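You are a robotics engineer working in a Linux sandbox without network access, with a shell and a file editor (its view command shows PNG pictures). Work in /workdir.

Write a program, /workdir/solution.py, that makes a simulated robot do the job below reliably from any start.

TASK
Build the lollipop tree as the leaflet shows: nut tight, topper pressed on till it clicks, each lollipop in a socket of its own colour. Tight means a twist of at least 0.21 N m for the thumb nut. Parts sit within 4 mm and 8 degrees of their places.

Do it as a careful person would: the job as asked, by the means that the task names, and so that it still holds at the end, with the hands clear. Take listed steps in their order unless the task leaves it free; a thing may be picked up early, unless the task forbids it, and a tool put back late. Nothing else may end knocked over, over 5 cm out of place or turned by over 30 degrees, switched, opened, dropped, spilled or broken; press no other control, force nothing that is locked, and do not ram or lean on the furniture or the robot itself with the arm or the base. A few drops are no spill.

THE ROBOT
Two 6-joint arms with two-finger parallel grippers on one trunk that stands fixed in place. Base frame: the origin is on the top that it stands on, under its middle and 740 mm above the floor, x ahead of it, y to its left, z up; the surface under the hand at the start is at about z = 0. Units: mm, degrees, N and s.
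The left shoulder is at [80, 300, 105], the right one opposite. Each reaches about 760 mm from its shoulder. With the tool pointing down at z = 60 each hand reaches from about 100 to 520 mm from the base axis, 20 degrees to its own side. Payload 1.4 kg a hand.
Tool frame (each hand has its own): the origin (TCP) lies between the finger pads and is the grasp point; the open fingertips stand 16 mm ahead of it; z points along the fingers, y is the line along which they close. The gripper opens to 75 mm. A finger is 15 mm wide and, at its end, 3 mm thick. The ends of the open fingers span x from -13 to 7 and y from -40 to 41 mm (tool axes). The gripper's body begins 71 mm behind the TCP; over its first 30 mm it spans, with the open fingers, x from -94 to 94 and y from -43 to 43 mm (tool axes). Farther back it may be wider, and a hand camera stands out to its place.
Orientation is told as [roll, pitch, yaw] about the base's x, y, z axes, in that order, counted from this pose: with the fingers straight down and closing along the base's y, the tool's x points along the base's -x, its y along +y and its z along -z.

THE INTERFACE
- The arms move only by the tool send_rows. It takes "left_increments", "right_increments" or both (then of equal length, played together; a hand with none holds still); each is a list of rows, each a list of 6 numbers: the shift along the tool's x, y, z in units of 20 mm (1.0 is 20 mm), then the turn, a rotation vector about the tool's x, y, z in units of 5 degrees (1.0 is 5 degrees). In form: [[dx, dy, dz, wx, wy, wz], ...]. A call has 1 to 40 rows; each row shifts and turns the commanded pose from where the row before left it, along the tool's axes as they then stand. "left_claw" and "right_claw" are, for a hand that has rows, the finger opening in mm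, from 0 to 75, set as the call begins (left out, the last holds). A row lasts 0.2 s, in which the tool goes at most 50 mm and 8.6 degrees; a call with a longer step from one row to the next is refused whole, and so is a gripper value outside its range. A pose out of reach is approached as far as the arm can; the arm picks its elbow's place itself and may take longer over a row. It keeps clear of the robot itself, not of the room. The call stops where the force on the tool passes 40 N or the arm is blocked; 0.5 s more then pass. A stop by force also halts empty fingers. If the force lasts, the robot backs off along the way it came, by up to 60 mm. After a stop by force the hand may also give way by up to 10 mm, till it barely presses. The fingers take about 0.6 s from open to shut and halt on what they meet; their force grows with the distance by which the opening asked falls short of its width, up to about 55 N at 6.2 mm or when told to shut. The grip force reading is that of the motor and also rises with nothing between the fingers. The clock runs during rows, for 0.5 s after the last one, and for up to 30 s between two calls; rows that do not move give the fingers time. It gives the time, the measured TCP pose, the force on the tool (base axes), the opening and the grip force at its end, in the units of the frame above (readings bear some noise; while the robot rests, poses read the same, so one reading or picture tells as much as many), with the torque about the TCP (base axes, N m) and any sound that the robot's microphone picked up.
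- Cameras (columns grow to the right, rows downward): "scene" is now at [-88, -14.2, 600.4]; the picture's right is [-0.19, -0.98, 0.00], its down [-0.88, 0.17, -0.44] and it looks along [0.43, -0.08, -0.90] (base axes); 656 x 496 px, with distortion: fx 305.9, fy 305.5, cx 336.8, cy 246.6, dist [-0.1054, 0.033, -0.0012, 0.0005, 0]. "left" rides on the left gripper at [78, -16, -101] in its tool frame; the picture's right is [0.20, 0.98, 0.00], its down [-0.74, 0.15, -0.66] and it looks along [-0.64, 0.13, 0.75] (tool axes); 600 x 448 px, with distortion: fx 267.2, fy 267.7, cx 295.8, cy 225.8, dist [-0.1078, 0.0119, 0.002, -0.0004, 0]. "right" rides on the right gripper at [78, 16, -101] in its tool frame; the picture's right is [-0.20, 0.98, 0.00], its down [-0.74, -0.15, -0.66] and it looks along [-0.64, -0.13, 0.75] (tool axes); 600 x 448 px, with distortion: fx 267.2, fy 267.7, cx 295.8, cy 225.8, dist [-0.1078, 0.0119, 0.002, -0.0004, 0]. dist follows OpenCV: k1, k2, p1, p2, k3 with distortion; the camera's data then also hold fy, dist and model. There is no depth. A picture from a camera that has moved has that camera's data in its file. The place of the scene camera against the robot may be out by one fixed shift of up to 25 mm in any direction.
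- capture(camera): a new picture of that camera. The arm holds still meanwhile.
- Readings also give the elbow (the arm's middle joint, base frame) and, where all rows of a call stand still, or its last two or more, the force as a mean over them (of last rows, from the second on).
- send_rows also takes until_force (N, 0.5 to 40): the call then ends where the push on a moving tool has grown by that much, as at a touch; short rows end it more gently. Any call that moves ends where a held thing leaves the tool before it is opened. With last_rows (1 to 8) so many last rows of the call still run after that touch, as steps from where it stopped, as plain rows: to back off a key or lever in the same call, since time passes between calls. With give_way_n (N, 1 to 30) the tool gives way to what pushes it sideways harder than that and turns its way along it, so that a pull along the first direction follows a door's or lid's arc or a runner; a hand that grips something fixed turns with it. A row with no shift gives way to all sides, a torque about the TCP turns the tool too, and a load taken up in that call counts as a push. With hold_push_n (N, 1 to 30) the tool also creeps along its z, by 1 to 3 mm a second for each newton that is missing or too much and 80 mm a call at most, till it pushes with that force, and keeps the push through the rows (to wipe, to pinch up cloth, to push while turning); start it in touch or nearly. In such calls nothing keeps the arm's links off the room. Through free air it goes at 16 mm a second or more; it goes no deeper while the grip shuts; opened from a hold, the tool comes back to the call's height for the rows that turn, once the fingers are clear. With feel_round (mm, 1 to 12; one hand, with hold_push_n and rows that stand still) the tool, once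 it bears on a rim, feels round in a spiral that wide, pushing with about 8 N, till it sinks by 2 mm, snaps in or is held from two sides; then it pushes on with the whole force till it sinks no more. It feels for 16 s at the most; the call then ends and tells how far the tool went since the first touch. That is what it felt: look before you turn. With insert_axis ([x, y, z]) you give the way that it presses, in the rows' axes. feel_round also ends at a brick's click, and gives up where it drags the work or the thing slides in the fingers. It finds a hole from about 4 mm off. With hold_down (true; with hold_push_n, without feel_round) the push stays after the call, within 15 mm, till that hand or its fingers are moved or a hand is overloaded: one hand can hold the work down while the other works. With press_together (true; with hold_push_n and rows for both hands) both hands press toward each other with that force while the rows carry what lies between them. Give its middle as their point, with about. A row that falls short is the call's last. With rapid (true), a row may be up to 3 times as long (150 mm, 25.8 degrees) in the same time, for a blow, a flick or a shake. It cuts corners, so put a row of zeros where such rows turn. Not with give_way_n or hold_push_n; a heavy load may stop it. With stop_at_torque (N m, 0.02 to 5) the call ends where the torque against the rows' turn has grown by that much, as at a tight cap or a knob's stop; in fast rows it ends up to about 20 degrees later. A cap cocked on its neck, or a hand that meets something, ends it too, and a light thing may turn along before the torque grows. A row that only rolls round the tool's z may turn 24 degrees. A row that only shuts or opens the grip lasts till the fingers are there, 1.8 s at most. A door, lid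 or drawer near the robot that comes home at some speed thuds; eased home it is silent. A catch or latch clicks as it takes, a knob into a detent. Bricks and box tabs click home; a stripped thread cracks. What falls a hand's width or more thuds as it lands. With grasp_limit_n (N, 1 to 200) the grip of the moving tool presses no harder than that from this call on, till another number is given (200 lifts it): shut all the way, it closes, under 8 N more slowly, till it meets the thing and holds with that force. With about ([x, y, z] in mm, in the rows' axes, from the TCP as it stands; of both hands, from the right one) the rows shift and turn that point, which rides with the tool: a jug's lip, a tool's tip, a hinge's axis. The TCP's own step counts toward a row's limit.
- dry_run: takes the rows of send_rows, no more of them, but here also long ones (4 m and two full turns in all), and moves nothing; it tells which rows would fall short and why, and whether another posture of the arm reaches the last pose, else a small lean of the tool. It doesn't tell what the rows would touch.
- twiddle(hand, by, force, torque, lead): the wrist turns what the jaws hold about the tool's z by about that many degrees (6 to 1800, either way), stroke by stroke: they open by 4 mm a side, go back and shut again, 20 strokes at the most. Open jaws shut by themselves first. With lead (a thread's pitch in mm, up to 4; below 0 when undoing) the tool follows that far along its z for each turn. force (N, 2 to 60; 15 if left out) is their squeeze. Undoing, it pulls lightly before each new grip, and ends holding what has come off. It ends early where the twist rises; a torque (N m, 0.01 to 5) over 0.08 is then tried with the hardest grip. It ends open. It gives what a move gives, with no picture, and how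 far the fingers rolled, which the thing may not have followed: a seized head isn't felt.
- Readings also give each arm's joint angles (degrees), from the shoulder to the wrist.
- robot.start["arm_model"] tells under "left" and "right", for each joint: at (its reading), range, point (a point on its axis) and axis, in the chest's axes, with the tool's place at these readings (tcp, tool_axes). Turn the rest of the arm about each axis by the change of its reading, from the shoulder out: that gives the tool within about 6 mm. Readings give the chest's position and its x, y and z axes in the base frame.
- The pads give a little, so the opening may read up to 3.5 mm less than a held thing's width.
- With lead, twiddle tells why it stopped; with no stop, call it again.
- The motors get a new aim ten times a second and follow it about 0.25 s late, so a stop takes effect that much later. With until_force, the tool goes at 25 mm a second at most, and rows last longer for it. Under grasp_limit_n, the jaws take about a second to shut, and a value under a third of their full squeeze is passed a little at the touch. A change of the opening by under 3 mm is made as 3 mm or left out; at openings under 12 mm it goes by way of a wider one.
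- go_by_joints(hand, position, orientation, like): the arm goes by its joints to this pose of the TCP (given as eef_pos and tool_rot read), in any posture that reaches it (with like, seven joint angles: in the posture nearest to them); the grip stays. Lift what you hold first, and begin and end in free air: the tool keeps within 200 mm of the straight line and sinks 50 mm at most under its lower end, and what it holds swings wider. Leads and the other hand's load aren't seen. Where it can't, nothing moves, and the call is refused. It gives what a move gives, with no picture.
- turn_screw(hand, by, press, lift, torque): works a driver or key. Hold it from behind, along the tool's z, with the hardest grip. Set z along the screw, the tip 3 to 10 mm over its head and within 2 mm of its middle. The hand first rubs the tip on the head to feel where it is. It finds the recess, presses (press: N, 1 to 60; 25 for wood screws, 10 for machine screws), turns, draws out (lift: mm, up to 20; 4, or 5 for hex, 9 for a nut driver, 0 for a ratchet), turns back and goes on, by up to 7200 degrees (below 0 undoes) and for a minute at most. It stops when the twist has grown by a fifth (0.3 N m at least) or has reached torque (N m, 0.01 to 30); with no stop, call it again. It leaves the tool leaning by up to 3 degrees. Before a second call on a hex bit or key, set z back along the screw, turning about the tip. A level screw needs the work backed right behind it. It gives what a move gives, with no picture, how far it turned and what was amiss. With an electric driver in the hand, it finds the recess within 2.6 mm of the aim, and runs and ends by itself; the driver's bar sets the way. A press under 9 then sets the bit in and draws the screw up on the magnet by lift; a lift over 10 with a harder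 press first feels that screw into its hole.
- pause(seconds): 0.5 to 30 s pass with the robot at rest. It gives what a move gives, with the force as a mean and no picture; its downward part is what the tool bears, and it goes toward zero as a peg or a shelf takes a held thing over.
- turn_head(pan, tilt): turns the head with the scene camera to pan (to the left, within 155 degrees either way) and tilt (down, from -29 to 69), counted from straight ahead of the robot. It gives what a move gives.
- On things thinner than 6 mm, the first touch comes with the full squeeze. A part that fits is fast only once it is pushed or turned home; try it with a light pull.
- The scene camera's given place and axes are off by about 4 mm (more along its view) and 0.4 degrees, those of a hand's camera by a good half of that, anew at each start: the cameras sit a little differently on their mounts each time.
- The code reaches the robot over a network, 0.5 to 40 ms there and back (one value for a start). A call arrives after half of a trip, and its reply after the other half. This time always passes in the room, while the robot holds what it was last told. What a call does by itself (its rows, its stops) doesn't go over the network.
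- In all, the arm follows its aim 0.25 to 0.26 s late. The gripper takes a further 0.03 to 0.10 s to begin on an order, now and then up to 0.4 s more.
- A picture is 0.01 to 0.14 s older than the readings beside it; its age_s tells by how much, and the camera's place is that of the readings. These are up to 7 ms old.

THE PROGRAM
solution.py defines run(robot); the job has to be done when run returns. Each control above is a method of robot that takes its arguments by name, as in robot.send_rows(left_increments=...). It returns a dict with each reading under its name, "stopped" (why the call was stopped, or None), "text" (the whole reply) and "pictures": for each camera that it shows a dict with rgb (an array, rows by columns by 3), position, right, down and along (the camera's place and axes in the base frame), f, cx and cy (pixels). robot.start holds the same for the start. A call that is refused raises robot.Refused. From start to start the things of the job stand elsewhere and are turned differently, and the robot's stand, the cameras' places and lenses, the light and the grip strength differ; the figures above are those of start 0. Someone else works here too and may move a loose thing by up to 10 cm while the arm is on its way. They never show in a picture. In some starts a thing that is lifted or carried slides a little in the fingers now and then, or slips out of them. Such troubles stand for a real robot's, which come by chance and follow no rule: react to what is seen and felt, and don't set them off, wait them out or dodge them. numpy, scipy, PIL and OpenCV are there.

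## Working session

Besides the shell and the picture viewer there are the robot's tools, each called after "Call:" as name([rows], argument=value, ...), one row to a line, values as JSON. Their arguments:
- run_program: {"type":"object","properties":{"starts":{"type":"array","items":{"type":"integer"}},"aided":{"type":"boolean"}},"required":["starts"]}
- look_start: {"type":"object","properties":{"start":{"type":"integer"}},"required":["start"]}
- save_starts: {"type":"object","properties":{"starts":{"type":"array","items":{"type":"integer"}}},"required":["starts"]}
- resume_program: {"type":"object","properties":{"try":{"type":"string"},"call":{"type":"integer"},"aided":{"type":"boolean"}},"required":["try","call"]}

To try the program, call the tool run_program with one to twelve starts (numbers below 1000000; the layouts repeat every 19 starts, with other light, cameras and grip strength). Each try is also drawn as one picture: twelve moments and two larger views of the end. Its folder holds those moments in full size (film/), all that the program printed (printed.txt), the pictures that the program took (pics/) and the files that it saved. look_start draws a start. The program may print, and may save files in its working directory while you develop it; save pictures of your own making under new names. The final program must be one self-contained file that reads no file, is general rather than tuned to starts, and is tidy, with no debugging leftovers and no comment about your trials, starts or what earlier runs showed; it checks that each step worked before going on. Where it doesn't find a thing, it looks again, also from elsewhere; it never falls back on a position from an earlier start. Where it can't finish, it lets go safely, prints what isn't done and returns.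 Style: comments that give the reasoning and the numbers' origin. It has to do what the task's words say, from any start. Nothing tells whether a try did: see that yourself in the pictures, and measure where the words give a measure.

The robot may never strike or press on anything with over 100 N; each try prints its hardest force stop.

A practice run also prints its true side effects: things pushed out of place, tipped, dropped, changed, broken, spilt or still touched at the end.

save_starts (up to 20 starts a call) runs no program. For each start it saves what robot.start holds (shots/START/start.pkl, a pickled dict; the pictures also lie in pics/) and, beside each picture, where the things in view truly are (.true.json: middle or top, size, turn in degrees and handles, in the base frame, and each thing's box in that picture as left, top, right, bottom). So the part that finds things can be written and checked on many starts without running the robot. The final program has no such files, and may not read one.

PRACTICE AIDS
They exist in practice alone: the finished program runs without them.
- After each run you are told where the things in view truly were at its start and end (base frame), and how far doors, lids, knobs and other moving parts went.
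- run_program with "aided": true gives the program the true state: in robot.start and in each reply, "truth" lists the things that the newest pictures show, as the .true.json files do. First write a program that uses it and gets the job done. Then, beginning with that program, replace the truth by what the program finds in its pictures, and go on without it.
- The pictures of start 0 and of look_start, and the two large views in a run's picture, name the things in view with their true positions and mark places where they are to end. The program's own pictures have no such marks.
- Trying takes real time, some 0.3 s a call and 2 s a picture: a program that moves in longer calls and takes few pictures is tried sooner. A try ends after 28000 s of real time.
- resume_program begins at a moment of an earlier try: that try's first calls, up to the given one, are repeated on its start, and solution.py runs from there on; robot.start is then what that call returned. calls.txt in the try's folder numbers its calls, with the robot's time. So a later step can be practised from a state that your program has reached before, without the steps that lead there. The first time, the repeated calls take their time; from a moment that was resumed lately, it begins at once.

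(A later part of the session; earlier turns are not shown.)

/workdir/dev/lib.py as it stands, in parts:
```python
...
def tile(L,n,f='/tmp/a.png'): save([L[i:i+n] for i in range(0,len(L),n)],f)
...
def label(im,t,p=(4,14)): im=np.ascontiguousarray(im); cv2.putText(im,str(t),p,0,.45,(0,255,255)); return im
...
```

Call:
resume_program(try="023_start0", call=60, aided=true)

```text
start 0: the program ran to its end; ended at 142 s after 32 calls; force stops 8, the hardest at 40 N; side effects: lt pop is still touched; lt pop does not stay where it was left; picture: runs/033_start0/film.png
truly, at the start (base frame, mm): short sleeve middle [485.0, 202.0, 11.0], turned -13.0 degrees; long sleeve middle [312.0, 422.0, 23.0], turned -7.0 degrees; large tier middle [325.0, 115.0, 15.0], turned -89.0 degrees; small tier middle [324.0, -253.0, 15.0], turned 13.0 degrees; red lollipop middle [141.0, -32.0, 9.0], turned 76.0 degrees; yellow lollipop middle [273.0, -493.0, 9.0], turned 78.0 degrees; red lollipop middle [259.0, -555.0, 9.0], turned 91.0 degrees; yellow lollipop middle [348.0, 326.0, 51.0], turned 108.0 degrees; red lollipop middle [180.0, -387.0, 9.0], turned 151.0 degrees; yellow lollipop middle [453.0, -32.0, 9.0], turned -5.0 degrees; red lollipop middle [167.0, 216.0, 9.0], turned -56.0 degrees; yellow lollipop middle [495.0, 290.0, 9.0], turned 19.0 degrees; green lollipop middle [130.0, -134.0, 9.0], turned -158.0 degrees; purple lollipop middle [82.0, 62.0, 9.0], turned 15.0 degrees; orange lollipop middle [112.0, -498.0, 9.0], turned -120.0 degrees; green lollipop middle [424.0, 395.0, 9.0], turned -146.0 degrees
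truly, at the end (base frame, mm): short sleeve middle [485.0, 202.0, 11.0], turned -13.0 degrees; long sleeve middle [312.0, 422.0, 23.0], turned -7.0 degrees; large tier middle [325.0, 115.0, 15.0], turned -89.0 degrees; small tier middle [324.0, -253.0, 15.0], turned 13.0 degrees; red lollipop middle [141.0, -32.0, 9.0], turned 76.0 degrees; yellow lollipop middle [273.0, -493.0, 9.0], turned 78.0 degrees; red lollipop middle [259.0, -555.0, 9.0], turned 91.0 degrees; yellow lollipop middle [363.0, 332.0, 75.0], turned 109.0 degrees; red lollipop middle [180.0, -387.0, 9.0], turned 151.0 degrees; yellow lollipop middle [453.0, -32.0, 9.0], turned -5.0 degrees; red lollipop middle [167.0, 216.0, 9.0], turned -56.0 degrees; yellow lollipop middle [495.0, 290.0, 9.0], turned 19.0 degrees; green lollipop middle [130.0, -134.0, 9.0], turned -158.0 degrees; purple lollipop middle [82.0, 62.0, 9.0], turned 15.0 degrees; orange lollipop middle [112.0, -498.0, 9.0], turned -120.0 degrees; green lollipop middle [424.0, 395.0, 9.0], turned -146.0 degrees
```

```bash
cd /workdir; cut -c1-250 runs/033_start0/log.txt; cat runs/033_start0/printed.txt; cat > /tmp/t29.py <<'E'
exec(open('/workdir/dev/lib.py').read())
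fs=sorted(glob.glob(f'/workdir/runs/{sys.argv[1]}_start0/pics/*.png'))[:16]
tile([label(cv2.resize(cv2.imread(f)[...,::-1],None,fx=.6,fy=.6),f[30:]) for f in fs],4)
E
python /tmp/t29.py 033
```

```text
60 score 18.0 [-0.   0.4 -0.9] [-1.  0.  0.] [1.  0.1 0. ]
70 shut None [1.6 0.7 0.2] [1.5 0.1 6.3] 25.2 rack 0.98 [312.8 297.9   1.1] 0.24 5.28 stick 0.81 [34.4 27.3] [  0.1   0.2 -57. ] (array([350., 326.,  52.]), 108.0, 1)
72 rock 14 stopped in row 11 (left hand): the force on the to [29.3  2.7 -1.8] [-0.6 -0.6  0. ] 25.5 rack 0.46 [312.1 304.   -2.7] 7.37 7.41 stick 0.75 [52.7 15.8] [ -8.5   7.3 -55.9] (array([373., 327.,  52.]), 110.0, 8)
74 rock -14 stopped in row 5 (left hand): the force on the too [21.2  4.  -2.3] [-1.6  0.1  1.2] 25.5 rack 0.6 [313.4 310.   -4.4] 6.12 6.37 stick 0.78 [41.6 14.7] [ -8.4   6.4 -56. ] (array([364., 329.,  52.]), 109.0, 9)
76 rock 14 stopped in row 3 (left hand): the force on the too [19.1  3.9 -1.8] [-1.6  2.9  1.4] 25.5 rack 0.68 [312.4 313.4  -8.6] 2.2 6.77 stick 0.73 [42.  13.2] [ -6.5   3.  -56.6] (array([363., 329.,  53.]), 109.0, 7)
78 rock -14 stopped in row 2 (left hand): the force on the too [21.7  4.6 -2.1] [ 2.8  1.2 -0.6] 25.5 rack 0.71 [313.5 314.8 -11.6] 0.3 6.61 stick 0.69 [44.3 11.6] [ -6.1   0.1 -56.7] (array([366., 330.,  52.]), 109.0, 6)
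80 rock 14 stopped in row 11 (left hand): the force on the to [13.1  4.3 -2. ] [-0.3 -1.6  0.1] 25.5 rack 0.73 [313.  316.2 -11.4] 0.26 7.6 stick 0.66 [44.3 11.2] [ -0.2   0.  -57. ] (array([361., 329.,  53.]), 110.0, 1)
82 rock -14 stopped in row 8 (left hand): the force on the too [24.   2.8 -2.5] [-0.3 -0.3 -0.1] 25.5 rack 0.69 [314.9 314.8 -12. ] 0.48 6.08 stick 0.72 [45.4 12.5] [ -5.8   1.6 -56.7] (array([369., 330.,  52.]), 108.0, 5)
84 rock 14 stopped in row 3 (left hand): the force on the too [21.8  4.  -2.3] [-3.2  0.8  0.1] 25.5 rack 0.71 [314.2 317.6 -12.7] 0.2 5.73 stick 0.69 [44.9 10.9] [ -4.9   1.  -56.8] (array([367., 331.,  52.]), 109.0, 5)
86 rock -14 stopped in row 10 (left hand): the force on the to [15.3  2.6 -2.2] [0.2 0.6 0. ] 25.2 rack 0.73 [311.6 315.8 -11.8] 0.64 5.19 stick 0.64 [44.6 11.5] [ -2.    0.9 -57. ] (array([362., 329.,  53.]), 108.0, 2)
88 mid None [15.6  1.5 -1.4] [1.1 0.4 0.8] 25.5 rack 0.71 [311.6 314.4 -12.1] 0.91 5.64 stick 0.69 [44.7 11.2] [ -2.1   1.3 -56.9] (array([362., 329.,  53.]), 108.0, 2)
90 up None [15.   1.   6.2] [ 0.6  0.5 -1. ] 25.2 rack 0.74 [314.8 317.2  -6.3] 3.3 5.67 stick 0.72 [42.4 13.1] [ -3.1   0.2 -56.9] (array([362., 330.,  59.]), 108.0, 3)
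92 up None [15.   0.6 23.6] [-2.2  0.5 -8.9] 25.5 rack 0.43 [314.7 319.7  -6.9] 5.77 7.16 stick 0.6 [46.1 15.7] [  0.4   0.7 -57. ] (array([363., 332.,  75.]), 109.0, 8)
```

View /tmp/a.png

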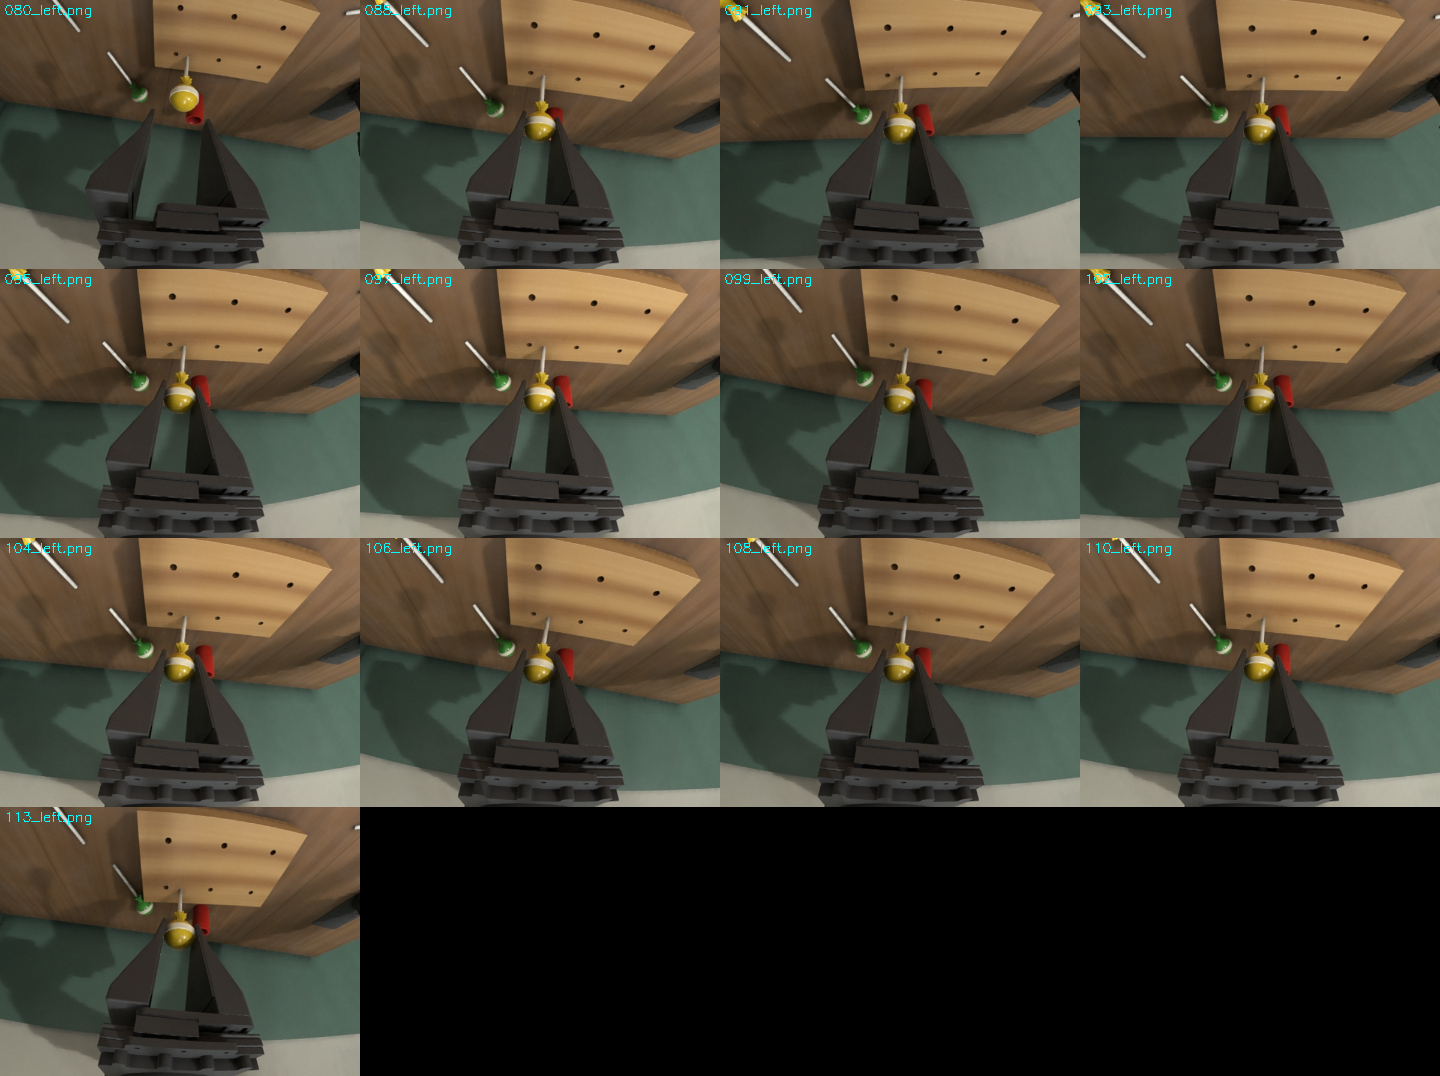

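```bash
cd /workdir; ls; ls dev src; wc -l src/*.py; cat dev/build.sh; cat dev/resume.txt
```

```text
dev
pics
runs
shots
solution.py
src
start0
dev:
build.sh
calls.py
det.py
dims.py
dry.py
e1.py
e10.py
e11.py
e2.py
e3.py
e4.py
e5.py
e6.py
e7.py
e8.py
e9.py
exp_survey.py
full.py
hook.py
lib.py
mock.py
mont.py
old
resume.txt
sub.py

src:
00_head.py
10_geometry.py
20_shapes.py
30_arm.py
40_camera.py
50_parts.py
60_fitting.py
65_finding.py
68_calibration.py
70_workplace.py
75_planning.py
80_handling.py
85_building.py
90_job.py
    11 src/00_head.py
   189 src/10_geometry.py
   151 src/20_shapes.py
   318 src/30_arm.py
   115 src/40_camera.py
    83 src/50_parts.py
   164 src/60_fitting.py
   359 src/65_finding.py
   138 src/68_calibration.py
   220 src/70_workplace.py
   132 src/75_planning.py
   261 src/80_handling.py
   354 src/85_building.py
   158 src/90_job.py
  2653 total
#!/bin/bash
# build.sh [dev files...]
cd /workdir; cat src/*.py > solution.py; for f in "$@"; do cat dev/$f >> solution.py; done; python -c "import ast;ast.parse(open('solution.py').read())" && wc -l solution.py
023_start0/ck_60_survey.pkl
```

```bash
cd /workdir; cat src/00_head.py src/10_geometry.py src/20_shapes.py src/30_arm.py
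```

```text
"""Builds the lollipop tree."""

from itertools import combinations, product

import cv2
import numpy as np
from scipy import ndimage
from scipy.sparse import csr_matrix
from scipy.spatial.transform import Rotation

cv2.setNumThreads(1)


# ----------------------------------------------------------------------------------------------
# Geometry
# ----------------------------------------------------------------------------------------------

X, Y, Z = np.eye(3)


def unit(v):
    v = np.asarray(v, float)
    return v / np.maximum(np.linalg.norm(v, axis=-1, keepdims=True), 1e-12)


def norm(v):
    return np.linalg.norm(v, axis=-1)


def angle(a, b):
    return np.degrees(np.arccos(np.clip(np.sum(unit(a) * unit(b), -1), -1, 1)))


def heading(degrees):
    """Level unit vectors at these angles from the base's x."""
    a = np.radians(degrees)
    return np.stack([np.cos(a), np.sin(a), np.zeros_like(a)], -1)


def bearing(v):
    return np.degrees(np.arctan2(v[..., 1], v[..., 0]))


def square_to(axis):
    """Two unit vectors that make a right-handed frame with this axis."""
    u = unit(np.cross(Y if abs(axis[1]) < 0.9 else Z, axis))
    return u, np.cross(axis, u)


def turn(axis, degrees):
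    """Poses (4 x 4) that turn about axis 0, 1 or 2; an array of angles gives an array of poses."""
    a = np.radians(np.asarray(degrees, float))
    i, j = (axis + 1) % 3, (axis + 2) % 3
    T = np.zeros(a.shape + (4, 4))
    T[..., axis, axis] = T[..., 3, 3] = 1
    T[..., i, i] = T[..., j, j] = np.cos(a)
    T[..., j, i] = np.sin(a)
    T[..., i, j] = -T[..., j, i]
    return T


def shift(p):
    p = np.asarray(p, float)
    T = np.broadcast_to(np.eye(4), p.shape[:-1] + (4, 4)).copy()
    T[..., :3, 3] = p
    return T


def frame(origin, z, x_like):
    """Poses with this origin and z, whose x lies as near to x_like as it can."""
    z = unit(z)
    y = unit(np.cross(z, x_like))
    origin, y, z = np.broadcast_arrays(np.asarray(origin, float), y, z)
    T = shift(origin)
    T[..., :3, :3] = np.stack([np.cross(y, z), y, z], -1)
    return T


def inverse(T):
    out = T.copy()
    out[..., :3, :3] = np.swapaxes(T[..., :3, :3], -1, -2)
    out[..., :3, 3] = -np.einsum("...ji,...j->...i", T[..., :3, :3], T[..., :3, 3])
    return out


def carry(T, points):
    """Points (n x 3) given in the frames T, in the frame that T is given in."""
    return np.asarray(points, float) @ np.swapaxes(T[..., :3, :3], -1, -2) + T[..., None, :3, 3]


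def pose_of(step):
    """A shift (mm) and a rotation vector (degrees) as a pose."""
    T = shift(step[:3])
    T[:3, :3] = Rotation.from_rotvec(step[3:], degrees=True).as_matrix()
    return T


def mounted_about(T, step):
    """A pose shifted along the base's axes and turned about them, through its own origin."""
    return shift(T[:3, 3]) @ pose_of(step) @ shift(-T[:3, 3]) @ T


def step_of(T):
    return np.r_[T[:3, 3], Rotation.from_matrix(T[:3, :3]).as_rotvec(degrees=True)]


def between(A, B, mm=10.0, degrees=4.0):
    """Poses on the straight way from A (left out) to B, no farther apart than told."""
    step = step_of(inverse(A) @ B)
    n = max(1, int(np.ceil(max(norm(step[:3]) / mm, norm(step[3:]) / degrees))))
    return np.array([A @ pose_of(step * (i + 1) / n) for i in range(n)])


def least_squares(residuals, x, steps=8):
    """Gauss-Newton with numerical slopes; gives the solution and its covariance."""
    x = np.array(x, float)
    for _ in range(steps):
        r = residuals(x)
        J = np.stack([(residuals(x + d) - r) / 1e-3 for d in np.eye(len(x)) * 1e-3], 1)
        covariance = np.linalg.inv(J.T @ J + 1e-9 * np.eye(len(x)))
        change = covariance @ (J.T @ r)
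        x -= change
        if np.abs(change).max() < 3e-3:
            break
    return x, covariance


# ----------------------------------------------------------------------------------------------
# Kinematics
# ----------------------------------------------------------------------------------------------

# The six joints in right-handed angles: base yaw, shoulder, elbow, wrist pitch, wrist swing, roll.
# Axes, offsets and ranges are those of robot.start["arm_model"]; side is +1 left, -1 right.
JOINT_AXES = (2, 1, 1, 1, 0, 2)
LINKS = ((20, 0, 105), (0, 0, 264), (-60, 0, 245), (0, 0, 74.1), (0, 0, 0), (44, 0, 166.3))
JOINT_LOW = np.array([-148.0, -88, 15, -88, -88, -118])  # with the elbow at 14 the arm is straight
JOINT_HIGH = np.array([148.0, 118, 175, 88, 88, 118])
TOOL_DOWN = np.diag([-1.0, 1, -1, 1])

# Weight (N) at the middle of each link from the upper arm on, as usual for an arm of this size.
# Under it the gears bend (degrees per N m) and take up their play (degrees) unseen by the motors;
# both were fitted to hand camera pictures over the whole workspace.
LINK_WEIGHTS = (0, 14, 10, 4.4, 3.9, 6.9)
GEAR_BEND = np.array([0, 0.04, 0.08, 0.18, 0.2, 0])
GEAR_PLAY = np.array([0, 0, 0, 0.13, 0.13, 0.08])
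YAW_PLAY = 0.1


def arm_foot(side):
    return np.array([60.0, 300 * side, 0])


def chain(q, side):
    """The frames of the six joints and of the tool, for any array of joint angles."""
    q = np.asarray(q, float)
    T, frames = shift(arm_foot(side)), []
    for k, (axis, link) in enumerate(zip(JOINT_AXES, LINKS)):
        T = T @ turn(axis, q[..., k])
        frames.append(T)
        T = T @ shift(link)
    return frames + [T]


def forward(q, side):
    return chain(q, side)[-1]


def backward(T, side):
    """Joint angles (elbow up) for any array of tool poses; where the arm is too short, it is stretched toward them."""
    wrist = (T @ shift(-np.array(LINKS[5])))[..., :3, 3] - arm_foot(side)
    yaw = bearing(wrist)
    M = turn(2, -yaw) @ T
    lean = np.degrees(np.arctan2(M[..., 0, 2], M[..., 2, 2])) % 360
    swing = -np.degrees(np.arcsin(np.clip(M[..., 1, 2], -1, 1)))
    roll = bearing((turn(0, -swing) @ turn(1, -lean) @ M)[..., :3, 0])
    out = norm(wrist[..., :2]) - LINKS[0][0] - LINKS[3][2] * np.sin(np.radians(lean))
    up = wrist[..., 2] - LINKS[0][2] - LINKS[3][2] * np.cos(np.radians(lean))
    upper, fore = LINKS[1][2], norm(LINKS[2])
    bend = np.arccos(np.clip((out**2 + up**2 - upper**2 - fore**2) / (2 * upper * fore), -1, 1))
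    shoulder = np.degrees(np.arctan2(out, up) - np.arctan2(fore * np.sin(bend), upper + fore * np.cos(bend)))
    elbow = np.degrees(bend + np.arctan2(-LINKS[2][0], LINKS[2][2]))
    return np.stack([yaw, shoulder, elbow, lean - shoulder - elbow, swing, roll], -1)


def sag(q, side):
    """How far the links hang off the motors' angles under their own weight."""
    frames = chain(q, side)
    places = [F[..., :3, 3] for F in frames]
    middles = [(a + b) / 2 for a, b in zip(places[:5], places[1:6])]
    middles.append((frames[5] @ shift([5, 0, 80]))[..., :3, 3])
    torque = np.stack([
        sum(np.sum(np.cross(middles[k] - places[j], -Z) * frames[j][..., :3, axis], -1) * LINK_WEIGHTS[k]
            for k in range(j, 6)) for j, axis in enumerate(JOINT_AXES)], -1) / 1000
    return GEAR_BEND * torque + GEAR_PLAY * np.tanh(torque / 0.03)


def read_pose(reply, name):
    """The tool's pose as the motors tell it."""
    roll, pitch, yaw = reply[name + "_tool_rot"]
    return shift(reply[name + "_eef_pos"]) @ turn(2, yaw) @ turn(1, pitch) @ turn(0, roll) @ TOOL_DOWN


# ----------------------------------------------------------------------------------------------
# Shapes, for keeping clear of things and for knowing them in pictures
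# ----------------------------------------------------------------------------------------------

class Solid:
    """A box with rounded upright edges (radius) and a rounded skin (skin), given by its middle.

    That one form covers blocks, rods and balls, and with a radius that grows by flare toward its
    top, cones. corners are points whose hull is the shape.
    """

    def __init__(self, pose, half, radius, skin, colour, corners=None, flare=0.0):
        self.pose, self.half, self.radius, self.skin = pose, np.array(half, float), radius, skin
        self.colour, self.corners, self.flare = colour, corners, flare
        self.extent = self.half + skin + (radius + abs(flare)) * (X + Y)

    def distance(self, points):
        """From points in the thing's frame; below zero inside."""
        local = (points - self.pose[:3, 3]) @ self.pose[:3, :3]
        x, y, z = np.moveaxis(np.abs(local) - self.half, -1, 0)
        out = np.hypot(np.maximum(x, 0), np.maximum(y, 0)) + np.minimum(np.maximum(x, y), 0) - self.radius
        if self.flare:
            out = out - self.flare * np.clip(local[..., 2] / self.half[2], -1, 1)
        return np.hypot(np.maximum(out, 0), np.maximum(z, 0)) + np.minimum(np.maximum(out, z), 0) - self.skin


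def ring(radius, z, n=48):
    return heading(np.arange(n) * 360 / n) * radius + Z * z


def ball(middle, radius, colour=None):
    return Solid(shift(middle), (0, 0, 0), 0, radius, colour)


def rod(a, b, radius, colour=None, radius_b=None):
    """A cylinder from a to b, or with radius_b a cone."""
    a, b = np.array(a, float), np.array(b, float)
    radius_b, half = radius_b or radius, norm(b - a) / 2
    pose = frame((a + b) / 2, b - a, square_to(unit(b - a))[0])
    corners = carry(pose, np.r_[ring(radius, -half), ring(radius_b, half)])
    return Solid(pose, (0, 0, half), (radius + radius_b) / 2, 0, colour, corners, (radius_b - radius) / 2)


def block(pose, size, colour=None):
    half = np.array(size) / 2
    return Solid(pose, half, 0, 0, colour, carry(pose, half * list(product((-1, 1), repeat=3))))


class Thing:
    """Solids that move together. kind says what it is; pose is None while its place isn't known."""

    def __init__(self, kind, solids, pose=None, colour=None, name=None):
        self.kind, self.solids, self.pose, self.colour, self.name = kind, solids, pose, colour, name or kind

    @property
    def place(self):
        return self.pose[:3, 3]

    @property
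    def axis(self):
        return self.pose[:3, 2]

    def at(self, pose):
        return Thing(self.kind, self.solids, pose, self.colour, self.name)

    def distance(self, points):
        local = (points - self.place) @ self.pose[:3, :3]
        return np.min([solid.distance(local) for solid in self.solids], 0)

    def bounds(self):
        poses = self.pose @ np.array([solid.pose for solid in self.solids])
        reach = np.einsum("nij,nj->ni", np.abs(poses[:, :3, :3]), [solid.extent for solid in self.solids])
        return (poses[:, :3, 3] - reach).min(0), (poses[:, :3, 3] + reach).max(0)


class Obstacles:
    """Things to keep clear of."""

    FAR = 25.0  # gaps wider than this aren't told apart

    def __init__(self, things):
        self.things = [(thing, *thing.bounds()) for thing in things]

    def gap(self, middles, radii):
        """The least gap to any thing, for each of n sets of balls (n x m x 3)."""
        least = np.full(len(middles), self.FAR)
        if not len(middles):
            return least
        reach = np.broadcast_to(radii, middles.shape[:2])
        low = (middles - reach[..., None]).min(0) - self.FAR
        high = (middles + reach[..., None]).max(0) + self.FAR
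        for thing, a, b in self.things:
            columns = np.flatnonzero(((low < b) & (high > a)).all(1))
            if len(columns):
                p, r = middles[:, columns], reach[:, columns]
                near = np.nonzero(np.maximum(a - p, p - b).max(-1) < r + self.FAR)
                np.minimum.at(least, near[0], thing.distance(p[near]) - r[near])
        return least

    def hide(self, eyes, point):
        """For each eye, whether something stands between it and the point."""
        way = np.r_[np.arange(0.01, 0.4, 0.015), np.arange(0.4, 0.95, 0.04)]
        return self.gap(point + (eyes - point)[:, None] * way[:, None], 0.0) < 2


# The hand in its tool frame, traced from pictures of it. A finger is a wedge: at each z it reaches
# from the x given here to x = 6.5, with this thickness.
FINGER = ((15.5, -5, 2.5), (8, -9.5, 4.5), (0, -15, 6), (-9, -21, 8), (-20, -31, 11), (-33, -42, 16),
          (-48, -66, 21), (-62, -94, 24))


def hand_balls(opening, side):
    """Balls (x, y, z, radius) that cover the hand, the camera first."""
    balls = [(76, -16 * side, -100, 17)] + [(x, -0.15 * x * side, -110, 10) for x in (0, 25, 50)]  # camera, bracket
    for z, x, thick in FINGER:
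        r = thick / 2
        row = np.linspace(x + r, 6.5 - r, 2 + int((6.5 - x) / max(7, 1.4 * thick)))
        balls += [(x, s * (opening / 2 + r), min(z, 15.5 - r), r) for x in row for s in (-1, 1)]
    balls += [(x, y, -82, 14) for x in np.linspace(-82, -6, 6) for y in (-29, 29)]  # the body's sides
    balls += [(x, 0, -82, 14) for x in (-57, -32, -6)]
    balls += [(-87, y, z, 10) for y in np.linspace(-34, 34, 6) for z in (-68, -83)]  # its back
    balls += [(-44, 0, z, 31) for z in (-112, -140, -170)]  # motors
    return np.array(balls, float)


# Balls on the links, by the joint frame that they ride in: upper arm and elbow, forearm, wrist and its motor.
LINK_BALLS = ((1, [(0, 0, 150, 48), (0, 0, 205, 50), (0, 0, 264, 56)]),
              (2, [(-60, 0, z, 42) for z in (25, 80, 135, 190, 245)]),
              (3, [(0, 0, 30, 42), (0, 0, 74, 42), (-60, 0, 74, 41)]))


def arm_balls(q, side, hand):
    """Middles (n x m x 3) and radii of the balls on the links and of these balls on the tool."""
    frames = chain(q, side)
    groups = [(frames[k], np.array(balls, float)) for k, balls in LINK_BALLS] + [(frames[6], hand)]
    return (np.concatenate([carry(F, balls[:, :3]) for F, balls in groups], -2),
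            np.concatenate([balls[:, 3] for _, balls in groups]))


def trunk(feet, pad):
    """The mast with the head, and each arm's plate and first joint.

    The controller keeps the hands about 12 mm off their hulls; pad allows for that.
    """
    mast = [rod(0 * Z, 50 * Z, 53 + pad / 2), rod(50 * Z, 90 * Z, 38 + pad / 2), rod(50 * Z, 560 * Z, 22 + pad),
            ball((-40, 0, 590), 100)]
    pedestal = [block(np.eye(4), np.array([74, length, 2 * height]) + 2 * pad) for length, height in ((202, 10), (140, 35))]
    pedestal.append(rod(0 * Z, 140 * Z, 58 + pad))
    return [Thing("trunk", mast, np.eye(4))] + [Thing("trunk", pedestal, shift(foot)) for foot in feet]


# ----------------------------------------------------------------------------------------------
# Moving an arm
# ----------------------------------------------------------------------------------------------

class Trouble(Exception):
    """A step can't go on as it is."""


class NoWay(Trouble):
    """An arm is shut in, or its goal is."""


# About how far the hand goes (mm) for one degree of each joint.
LEVERS = np.array([8.0, 8, 7, 4.5, 3.5, 2.2])
# N m for each radian by which a joint is kept from its aim, as its readings show when it presses.
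STIFFNESS = np.array([80.0, 80, 80, 10, 10, 10])


def spare(q, caution=1.0):
    """Degrees left before the nearest joint limit; -99 where there is no such posture.

    The elbow and the swing stay further from their ends, and the wrist 90 mm off the base's axis:
< truncated lines 376-378 >
..._HIGH - q) - caution * np.array([0, 0, 11, 0, 10, 0])
    out = chain(q * [0, 1, 1, 1, 1, 1], 1)[4][..., 0, 3] - arm_foot(1)[0]
    return np.where(out > 90, left.min(-1), -99.0)


BARRED = "the controller keeps the arm from going there"


class Arm:
    """One arm. Poses are true ones; joint angles q are those that the motors read."""

    def __init__(self, robot, name):
        self.robot, self.name, self.side = robot, name, 1 if name == "left" else -1
        self.forget()
        self.yaw_way = 0.0
        self.girth = 0.0  # added to the links' radii once they have touched something
        self.load, self.width = None, 0.0  # the thing held, posed in the tool frame, and its width between the pads
        self.way_back = None  # while the hand is in a tight place: the pose and opening with which it came in
        self.q = backward(read_pose(robot.start, name), self.side)
        self.note(robot.start)
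        self.aim = self.read

    def correct(self, errors):
        """Takes the truth less what is given: for the joints, the camera's pose, the foot's place and lean."""
        self.zeros, self.mount = errors[:6], errors[6:12]
        self.stand = shift(arm_foot(self.side)) @ pose_of(np.r_[errors[12:], 0]) @ shift(-arm_foot(self.side))
        self.foot = arm_foot(self.side) + errors[12:15] * [1, 1, 0]

    def forget(self):
        self.correct(np.zeros(17))
        self.doubt = 0.07  # error per mm of reach: 4 degrees, until the errors are known

    def note(self, reply):
        self.reply, self.read = reply, read_pose(reply, self.name)
        q = backward(self.read, self.side)
        if abs(q[0] - self.q[0]) > 0.2:
            self.yaw_way = np.sign(q[0] - self.q[0])
        self.q, self.opening = q, reply[self.name + "_opening"]
        self.force, self.torque = (np.array(reply[self.name + key]) for key in ("_wrist_force", "_wrist_torque"))

    def hang(self, q):
        """What sag and the base joint's play add to the read angles."""
        return sag(q, self.side) - [YAW_PLAY * self.yaw_way, 0, 0, 0, 0, 0]

    def tool(self, q):
        return self.stand @ forward(q + self.zeros + self.hang(q), self.side)

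    @property
    def pose(self):
        return self.tool(self.q)

    @property
    def held(self):
        """The held thing, posed in the base frame."""
        return self.load.at(self.pose @ self.load.pose)

    def joints(self, poses):
        q = backward(inverse(self.stand) @ poses, self.side) - self.zeros
        return q - self.hang(q)

    def balls(self, q, hand):
        middles, radii = arm_balls(q + self.zeros + self.hang(q), self.side, hand)
        radii[:-len(hand)] += self.girth
        return carry(self.stand, middles), radii + self.doubt * norm(middles - self.foot)

    def links(self):
        """The arm up to its wrist, as a thing that hides others."""
        middles, radii = arm_balls(self.q, self.side, np.zeros((0, 4)))
        return Thing("links", [rod(self.foot, self.foot + 190 * Z, 45), *map(ball, middles, 0.9 * radii)], np.eye(4))

    def as_seen(self):
        middles, radii = self.balls(self.q, hand_balls(self.opening, self.side))
        return Thing("arm", list(map(ball, middles, radii)), np.eye(4), name=self.name)

    def as_thing(self, q=None):
        """The arm in a few balls, with room to spare."""
        middles, radii = self.balls(self.q if q is None else q, hand_balls(self.opening, self.side))
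        kept = []
        for middle, radius in zip(middles, np.maximum(radii, 25)):
            if all(norm(middle - other) > 25 for other, _ in kept):
                kept.append((middle, radius + 22))  # the controller halts an arm that far from the other
        return Thing("arm", [ball(*one) for one in kept], np.eye(4))

    def play(self, aims, claw=None):
        """Sends the commanded pose through these aims; tells why it was stopped, if it was."""
        for first in range(0, len(aims), 40):
            part = np.array(aims[first:first + 40])
            steps = inverse(np.concatenate([self.aim[None], part[:-1]])) @ part
            call = {self.name + "_increments": [(step_of(s) / [20, 20, 20, 5, 5, 5]).tolist() for s in steps]}
            if claw is not None:
                call[self.name + "_claw"] = float(np.clip(claw, 0, 75))
            try:
                self.note(self.robot.send_rows(**call))
            except self.robot.Refused as refusal:
                raise Trouble(f"a move was refused: {refusal}")
            stopped = self.reply["stopped"] or (BARRED if "out of reach" in self.reply["text"] else None)
            self.aim = self.read if stopped else part[-1]  # after a stop the robot sets the commanded pose itself
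            # The pads give 3.5 mm at the most.
            if self.load and (self.opening < max(1, self.width - 6) or "left the tool" in (stopped or "")):
                lost, self.load = self.load, None
                raise Trouble(f"the {lost.name} slipped out of the fingers")
            if "leant" in self.reply["text"]:  # no force is read for a link, so nothing stops it but this
                self.girth = min(self.girth + 6, 12)
                stopped = stopped or "the arm leant on something"
            if stopped:
                return stopped
        return None

    def claw(self, opening):
        return self.play([self.aim] * 2, opening)

    def sweep(self, stations, speed=1.0):
        """Goes through these joint angles, easing in and out at each so that no corner is cut."""
        aims, a = [], backward(self.aim, self.side)
        for b in stations:
            way = forward(a + (b - a) * np.linspace(0, 1, 101)[:, None], self.side)
            turned = np.degrees(norm(Rotation.from_matrix((inverse(way[:-1]) @ way[1:])[:, :3, :3]).as_rotvec()))
            # Full speed is 40 mm or 7.5 degrees a row, safely under the limits of 50 and 8.6.
            rows = np.r_[0, np.cumsum(np.maximum(norm(np.diff(way[:, :3, 3], axis=0)) / 40, turned / 7.5) + 1e-6)]
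            n = int(np.ceil(rows[-1] / speed)) + 3
            pace = np.minimum(1, np.minimum(np.arange(n) + 1, n - np.arange(n)) / 4)
            share = np.interp(np.cumsum(pace) / pace.sum() * rows[-1], rows, np.linspace(0, 1, 101))
            aims += list(forward(a + (b - a) * share[:, None], self.side))
            a = b
        stopped = self.play(aims + aims[-1:])
        if norm((self.aim - self.read)[:3, 3]) > 10:  # in free air the tool rests within 5 mm of its aim
            self.aim = self.read
        return stopped

    def line(self, pose, mm=12.0, keep_lag=False):
        """Goes straight to a pose. With keep_lag the aim stays as far ahead of the tool as it is."""
        q = self.joints(pose)
        goal = forward(q, self.side) @ (inverse(self.read) @ self.aim if keep_lag else np.eye(4))
        aims = between(self.aim, goal, mm, mm / 3)
        if spare(np.concatenate([[q], backward(aims, self.side)]), 0.1).min() < -2:
            raise Trouble("a straight move leaves the arm's reach")
        stopped = self.play([*aims, goal])
        if stopped is BARRED and norm(self.pose[:3, 3] - pose[:3, 3]) > 4:
            raise Trouble(BARRED)
        return None if stopped is BARRED else stopped

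    def follow(self, poses):
        """Goes through poses that lie a row apart, as far as the joints' ranges allow."""
        aims = forward(np.clip(self.joints(np.array([*poses, poses[-1]])), JOINT_LOW, JOINT_HIGH), self.side)
        return self.play([*between(self.aim, aims[0], 6, 3), *aims[1:]])

    @property
    def presses(self):
        """Whether the hand presses on something. In free air the joints' friction reads as 6 N at the most."""
        return norm(self.force) > 8

    def settle(self, pose, point=(0, 0, 0), within=0.6):
        """Takes up the joints' lag, till this point of the tool reads as where the pose puts it.

        That lag then stays in the commanded pose, so that moves from here start without it.
        Tells whether the hand got there without meeting something.
        """
        for tries_left in range(4, -1, -1):
            off = norm(carry(pose, [point]) - carry(self.pose, [point]))[0]
            there = off < within and norm(step_of(inverse(pose) @ self.pose)[3:]) < 1
            if there or not tries_left or self.presses or self.line(pose, 4, True):
                break
        if off > 2.5 and self.presses:
            return False
        self.aim = self.read
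        return True

    def back_out(self):
        """Takes the hand straight back out of a tight place, opening it first if it holds nothing."""
        if self.way_back:
            (pose, opening), self.way_back = self.way_back, None
            if not self.load and self.opening < opening - 2:
                self.line(self.pose)  # it stops pressing, so that it doesn't jump as the fingers open
                self.claw(opening)
            self.line(pose, 8 if self.load else 12)

    def lead(self, q, force, points):
        """By how much each joint's aim has to lead to press with a force (N, base axes) at points.

        The wrist is far softer than the arm, so an aim straight beyond the work would push askew.
        """
        torques = [np.sum(np.cross(points - F[..., :3, 3], force) * F[..., :3, axis], -1)
                   for F, axis in zip(chain(q, self.side), JOINT_AXES)]
        return np.degrees(np.stack(torques, -1) / 1000 / STIFFNESS)

    def press(self, rest, force, point):
        """Presses with a force at a point of the tool, over what it does with the aim rest."""
        q = backward(rest, self.side) + self.lead(self.q, force, carry(self.read, [point])[0])
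        aim = forward(np.clip(q, JOINT_LOW, JOINT_HIGH), self.side)
        return self.play([*between(self.aim, aim, 8, 2), aim, aim])


class Space:
    """Where an arm, with this opening and this load, is clear of the table and of these things."""

    TABLE_BONUS = 3.0  # the table's height is known better than any thing's place

    def __init__(self, arm, things, opening=None, load=None):
        self.arm, self.obstacles = arm, Obstacles(things)
        self.hand = hand_balls(arm.opening if opening is None else opening, arm.side)
        if load is not None:
            self.hand = np.r_[self.hand, load_balls(load)]
        self.rng, self.barred = np.random.default_rng(0), []

    def gap(self, q):
        if not len(q):
            return np.zeros(0)
        middles, radii = self.arm.balls(q, self.hand)
        table = (middles[..., 2] - radii).min(1) + self.TABLE_BONUS
        # The controller keeps the camera well off the own upper arm, and lets the fingers come nearer.
        hand = slice(-len(self.hand), None, 4)
        own = norm(middles[:, hand, None] - middles[:, None, :3]) - radii[..., hand, None] - radii[..., None, :3]
        own = np.minimum(own.min((1, 2)) + 15, own[:, 0].min(1) - 26)
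        return np.min([self.obstacles.gap(middles, radii), table, own], 0)

    def way_gap(self, ways, wanted=True):
        """The least gap along each way (any array of lists of poses); -99 where the arm can't follow it.

        Near a joint's limit, less of the gap is counted: there the tool can't be steered freely.
        """
        q = self.arm.joints(ways)
        left = spare(q).min(-1)
        gap, good = np.full(left.shape, -99.0), (left > 1.5) & wanted
        for step in np.moveaxis(q, -2, 0):
            gap[good] = np.minimum(np.where(gap[good] > -99, gap[good], 3 * left[good]), self.gap(step[good]))
            good = good & (gap > -3)
        return gap

    def route(self, goal, margin=14.0):
        """Stations from the present posture to the goal: straight, or by two random trees."""
        ends = np.array([np.clip(self.arm.q, JOINT_LOW, JOINT_HIGH), goal])
        end_gaps, end_spare = self.gap(ends), min(2.0, spare(ends).min() - 0.1)

        def free(a, b):
            q = a + (b - a) * np.linspace(0, 1, 2 + int(norm((b - a) * LEVERS) / 12))[:, None]
            # The ends may lie close to things; the margin grows from what they have.
            wanted = (end_gaps - 1 + 0.08 * norm((q[:, None] - ends) * LEVERS)).min(1)
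            for place in self.barred:
                if norm((q - place) * LEVERS).min() < min(160, 0.8 * norm((ends - place) * LEVERS).min()):
                    return False
            return (spare(q) >= end_spare).all() and (self.gap(q) >= np.minimum(margin, wanted)).all()

        if free(*ends):
            return [goal]
        trees = [[[ends[0]]], [[ends[1]]]]
        for attempt in range(900):
            own, other = trees[attempt % 2], trees[1 - attempt % 2]
            toward = own[self.rng.integers(len(own))][-1] + self.rng.normal(size=6) / LEVERS * self.rng.choice([40, 100, 220])
            toward[1] -= self.rng.uniform(0, 15)  # a raised shoulder is clear of most things
            branch = min(own, key=lambda path: norm((path[-1] - toward) * LEVERS))
            if not free(branch[-1], toward):
                continue
            own.append(branch + [toward])
            nearest = min(other, key=lambda path: norm((path[-1] - toward) * LEVERS))
            if free(toward, nearest[-1]):
                path = (own[-1] + nearest[::-1])[::1 if own is trees[0] else -1]
                stations, i = [], 0
                while i < len(path) - 1:
                    i = next(j for j in range(len(path) - 1, i, -1) if j == i + 1 or free(path[i], path[j]))
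                    stations.append(path[i])
                return stations
        raise NoWay("no clear way for the arm")

    def go(self, goal):
        """Takes the arm to a posture. Where the controller bars the way, it goes back and round that place."""
        start, speed = self.arm.q, 0.6 if self.arm.load else 1.0  # the slower pace keeps a load from creeping
        for _ in range(3):
            stopped = self.arm.sweep(self.route(goal), speed)
            if stopped is not BARRED or norm((self.arm.q - goal) * LEVERS) < 40:
                break
            place = self.arm.q
            self.arm.sweep(self.route(start), speed)
            self.barred.append(place)
        if stopped:
            raise Trouble(stopped if stopped is BARRED else "the arm met something on its way")


def load_balls(load):
    """Balls (in the tool frame) that cover a held thing."""
    balls = []
    for solid in load.solids:
        length, r = solid.half[2], solid.extent[0]
        if solid.skin:
            local = [(0, 0, 0, r)]
        elif r < 8:
            local = [(0, 0, z, r) for z in np.linspace(r - length, length - r, 2 + int(length / 4))]
        else:
            local = [(*p, 2) for z in np.linspace(2 - length, length - 2, 1 + int(length / 4))
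                     for p in ring(r - 2, z, 6 + int(r / 2))] + [(0, 0, 2 - length, 2)]
        local = np.array(local, float)
        balls.append(np.c_[carry(load.pose @ solid.pose, local[:, :3]), local[:, 3]])
    return np.concatenate(balls)
```

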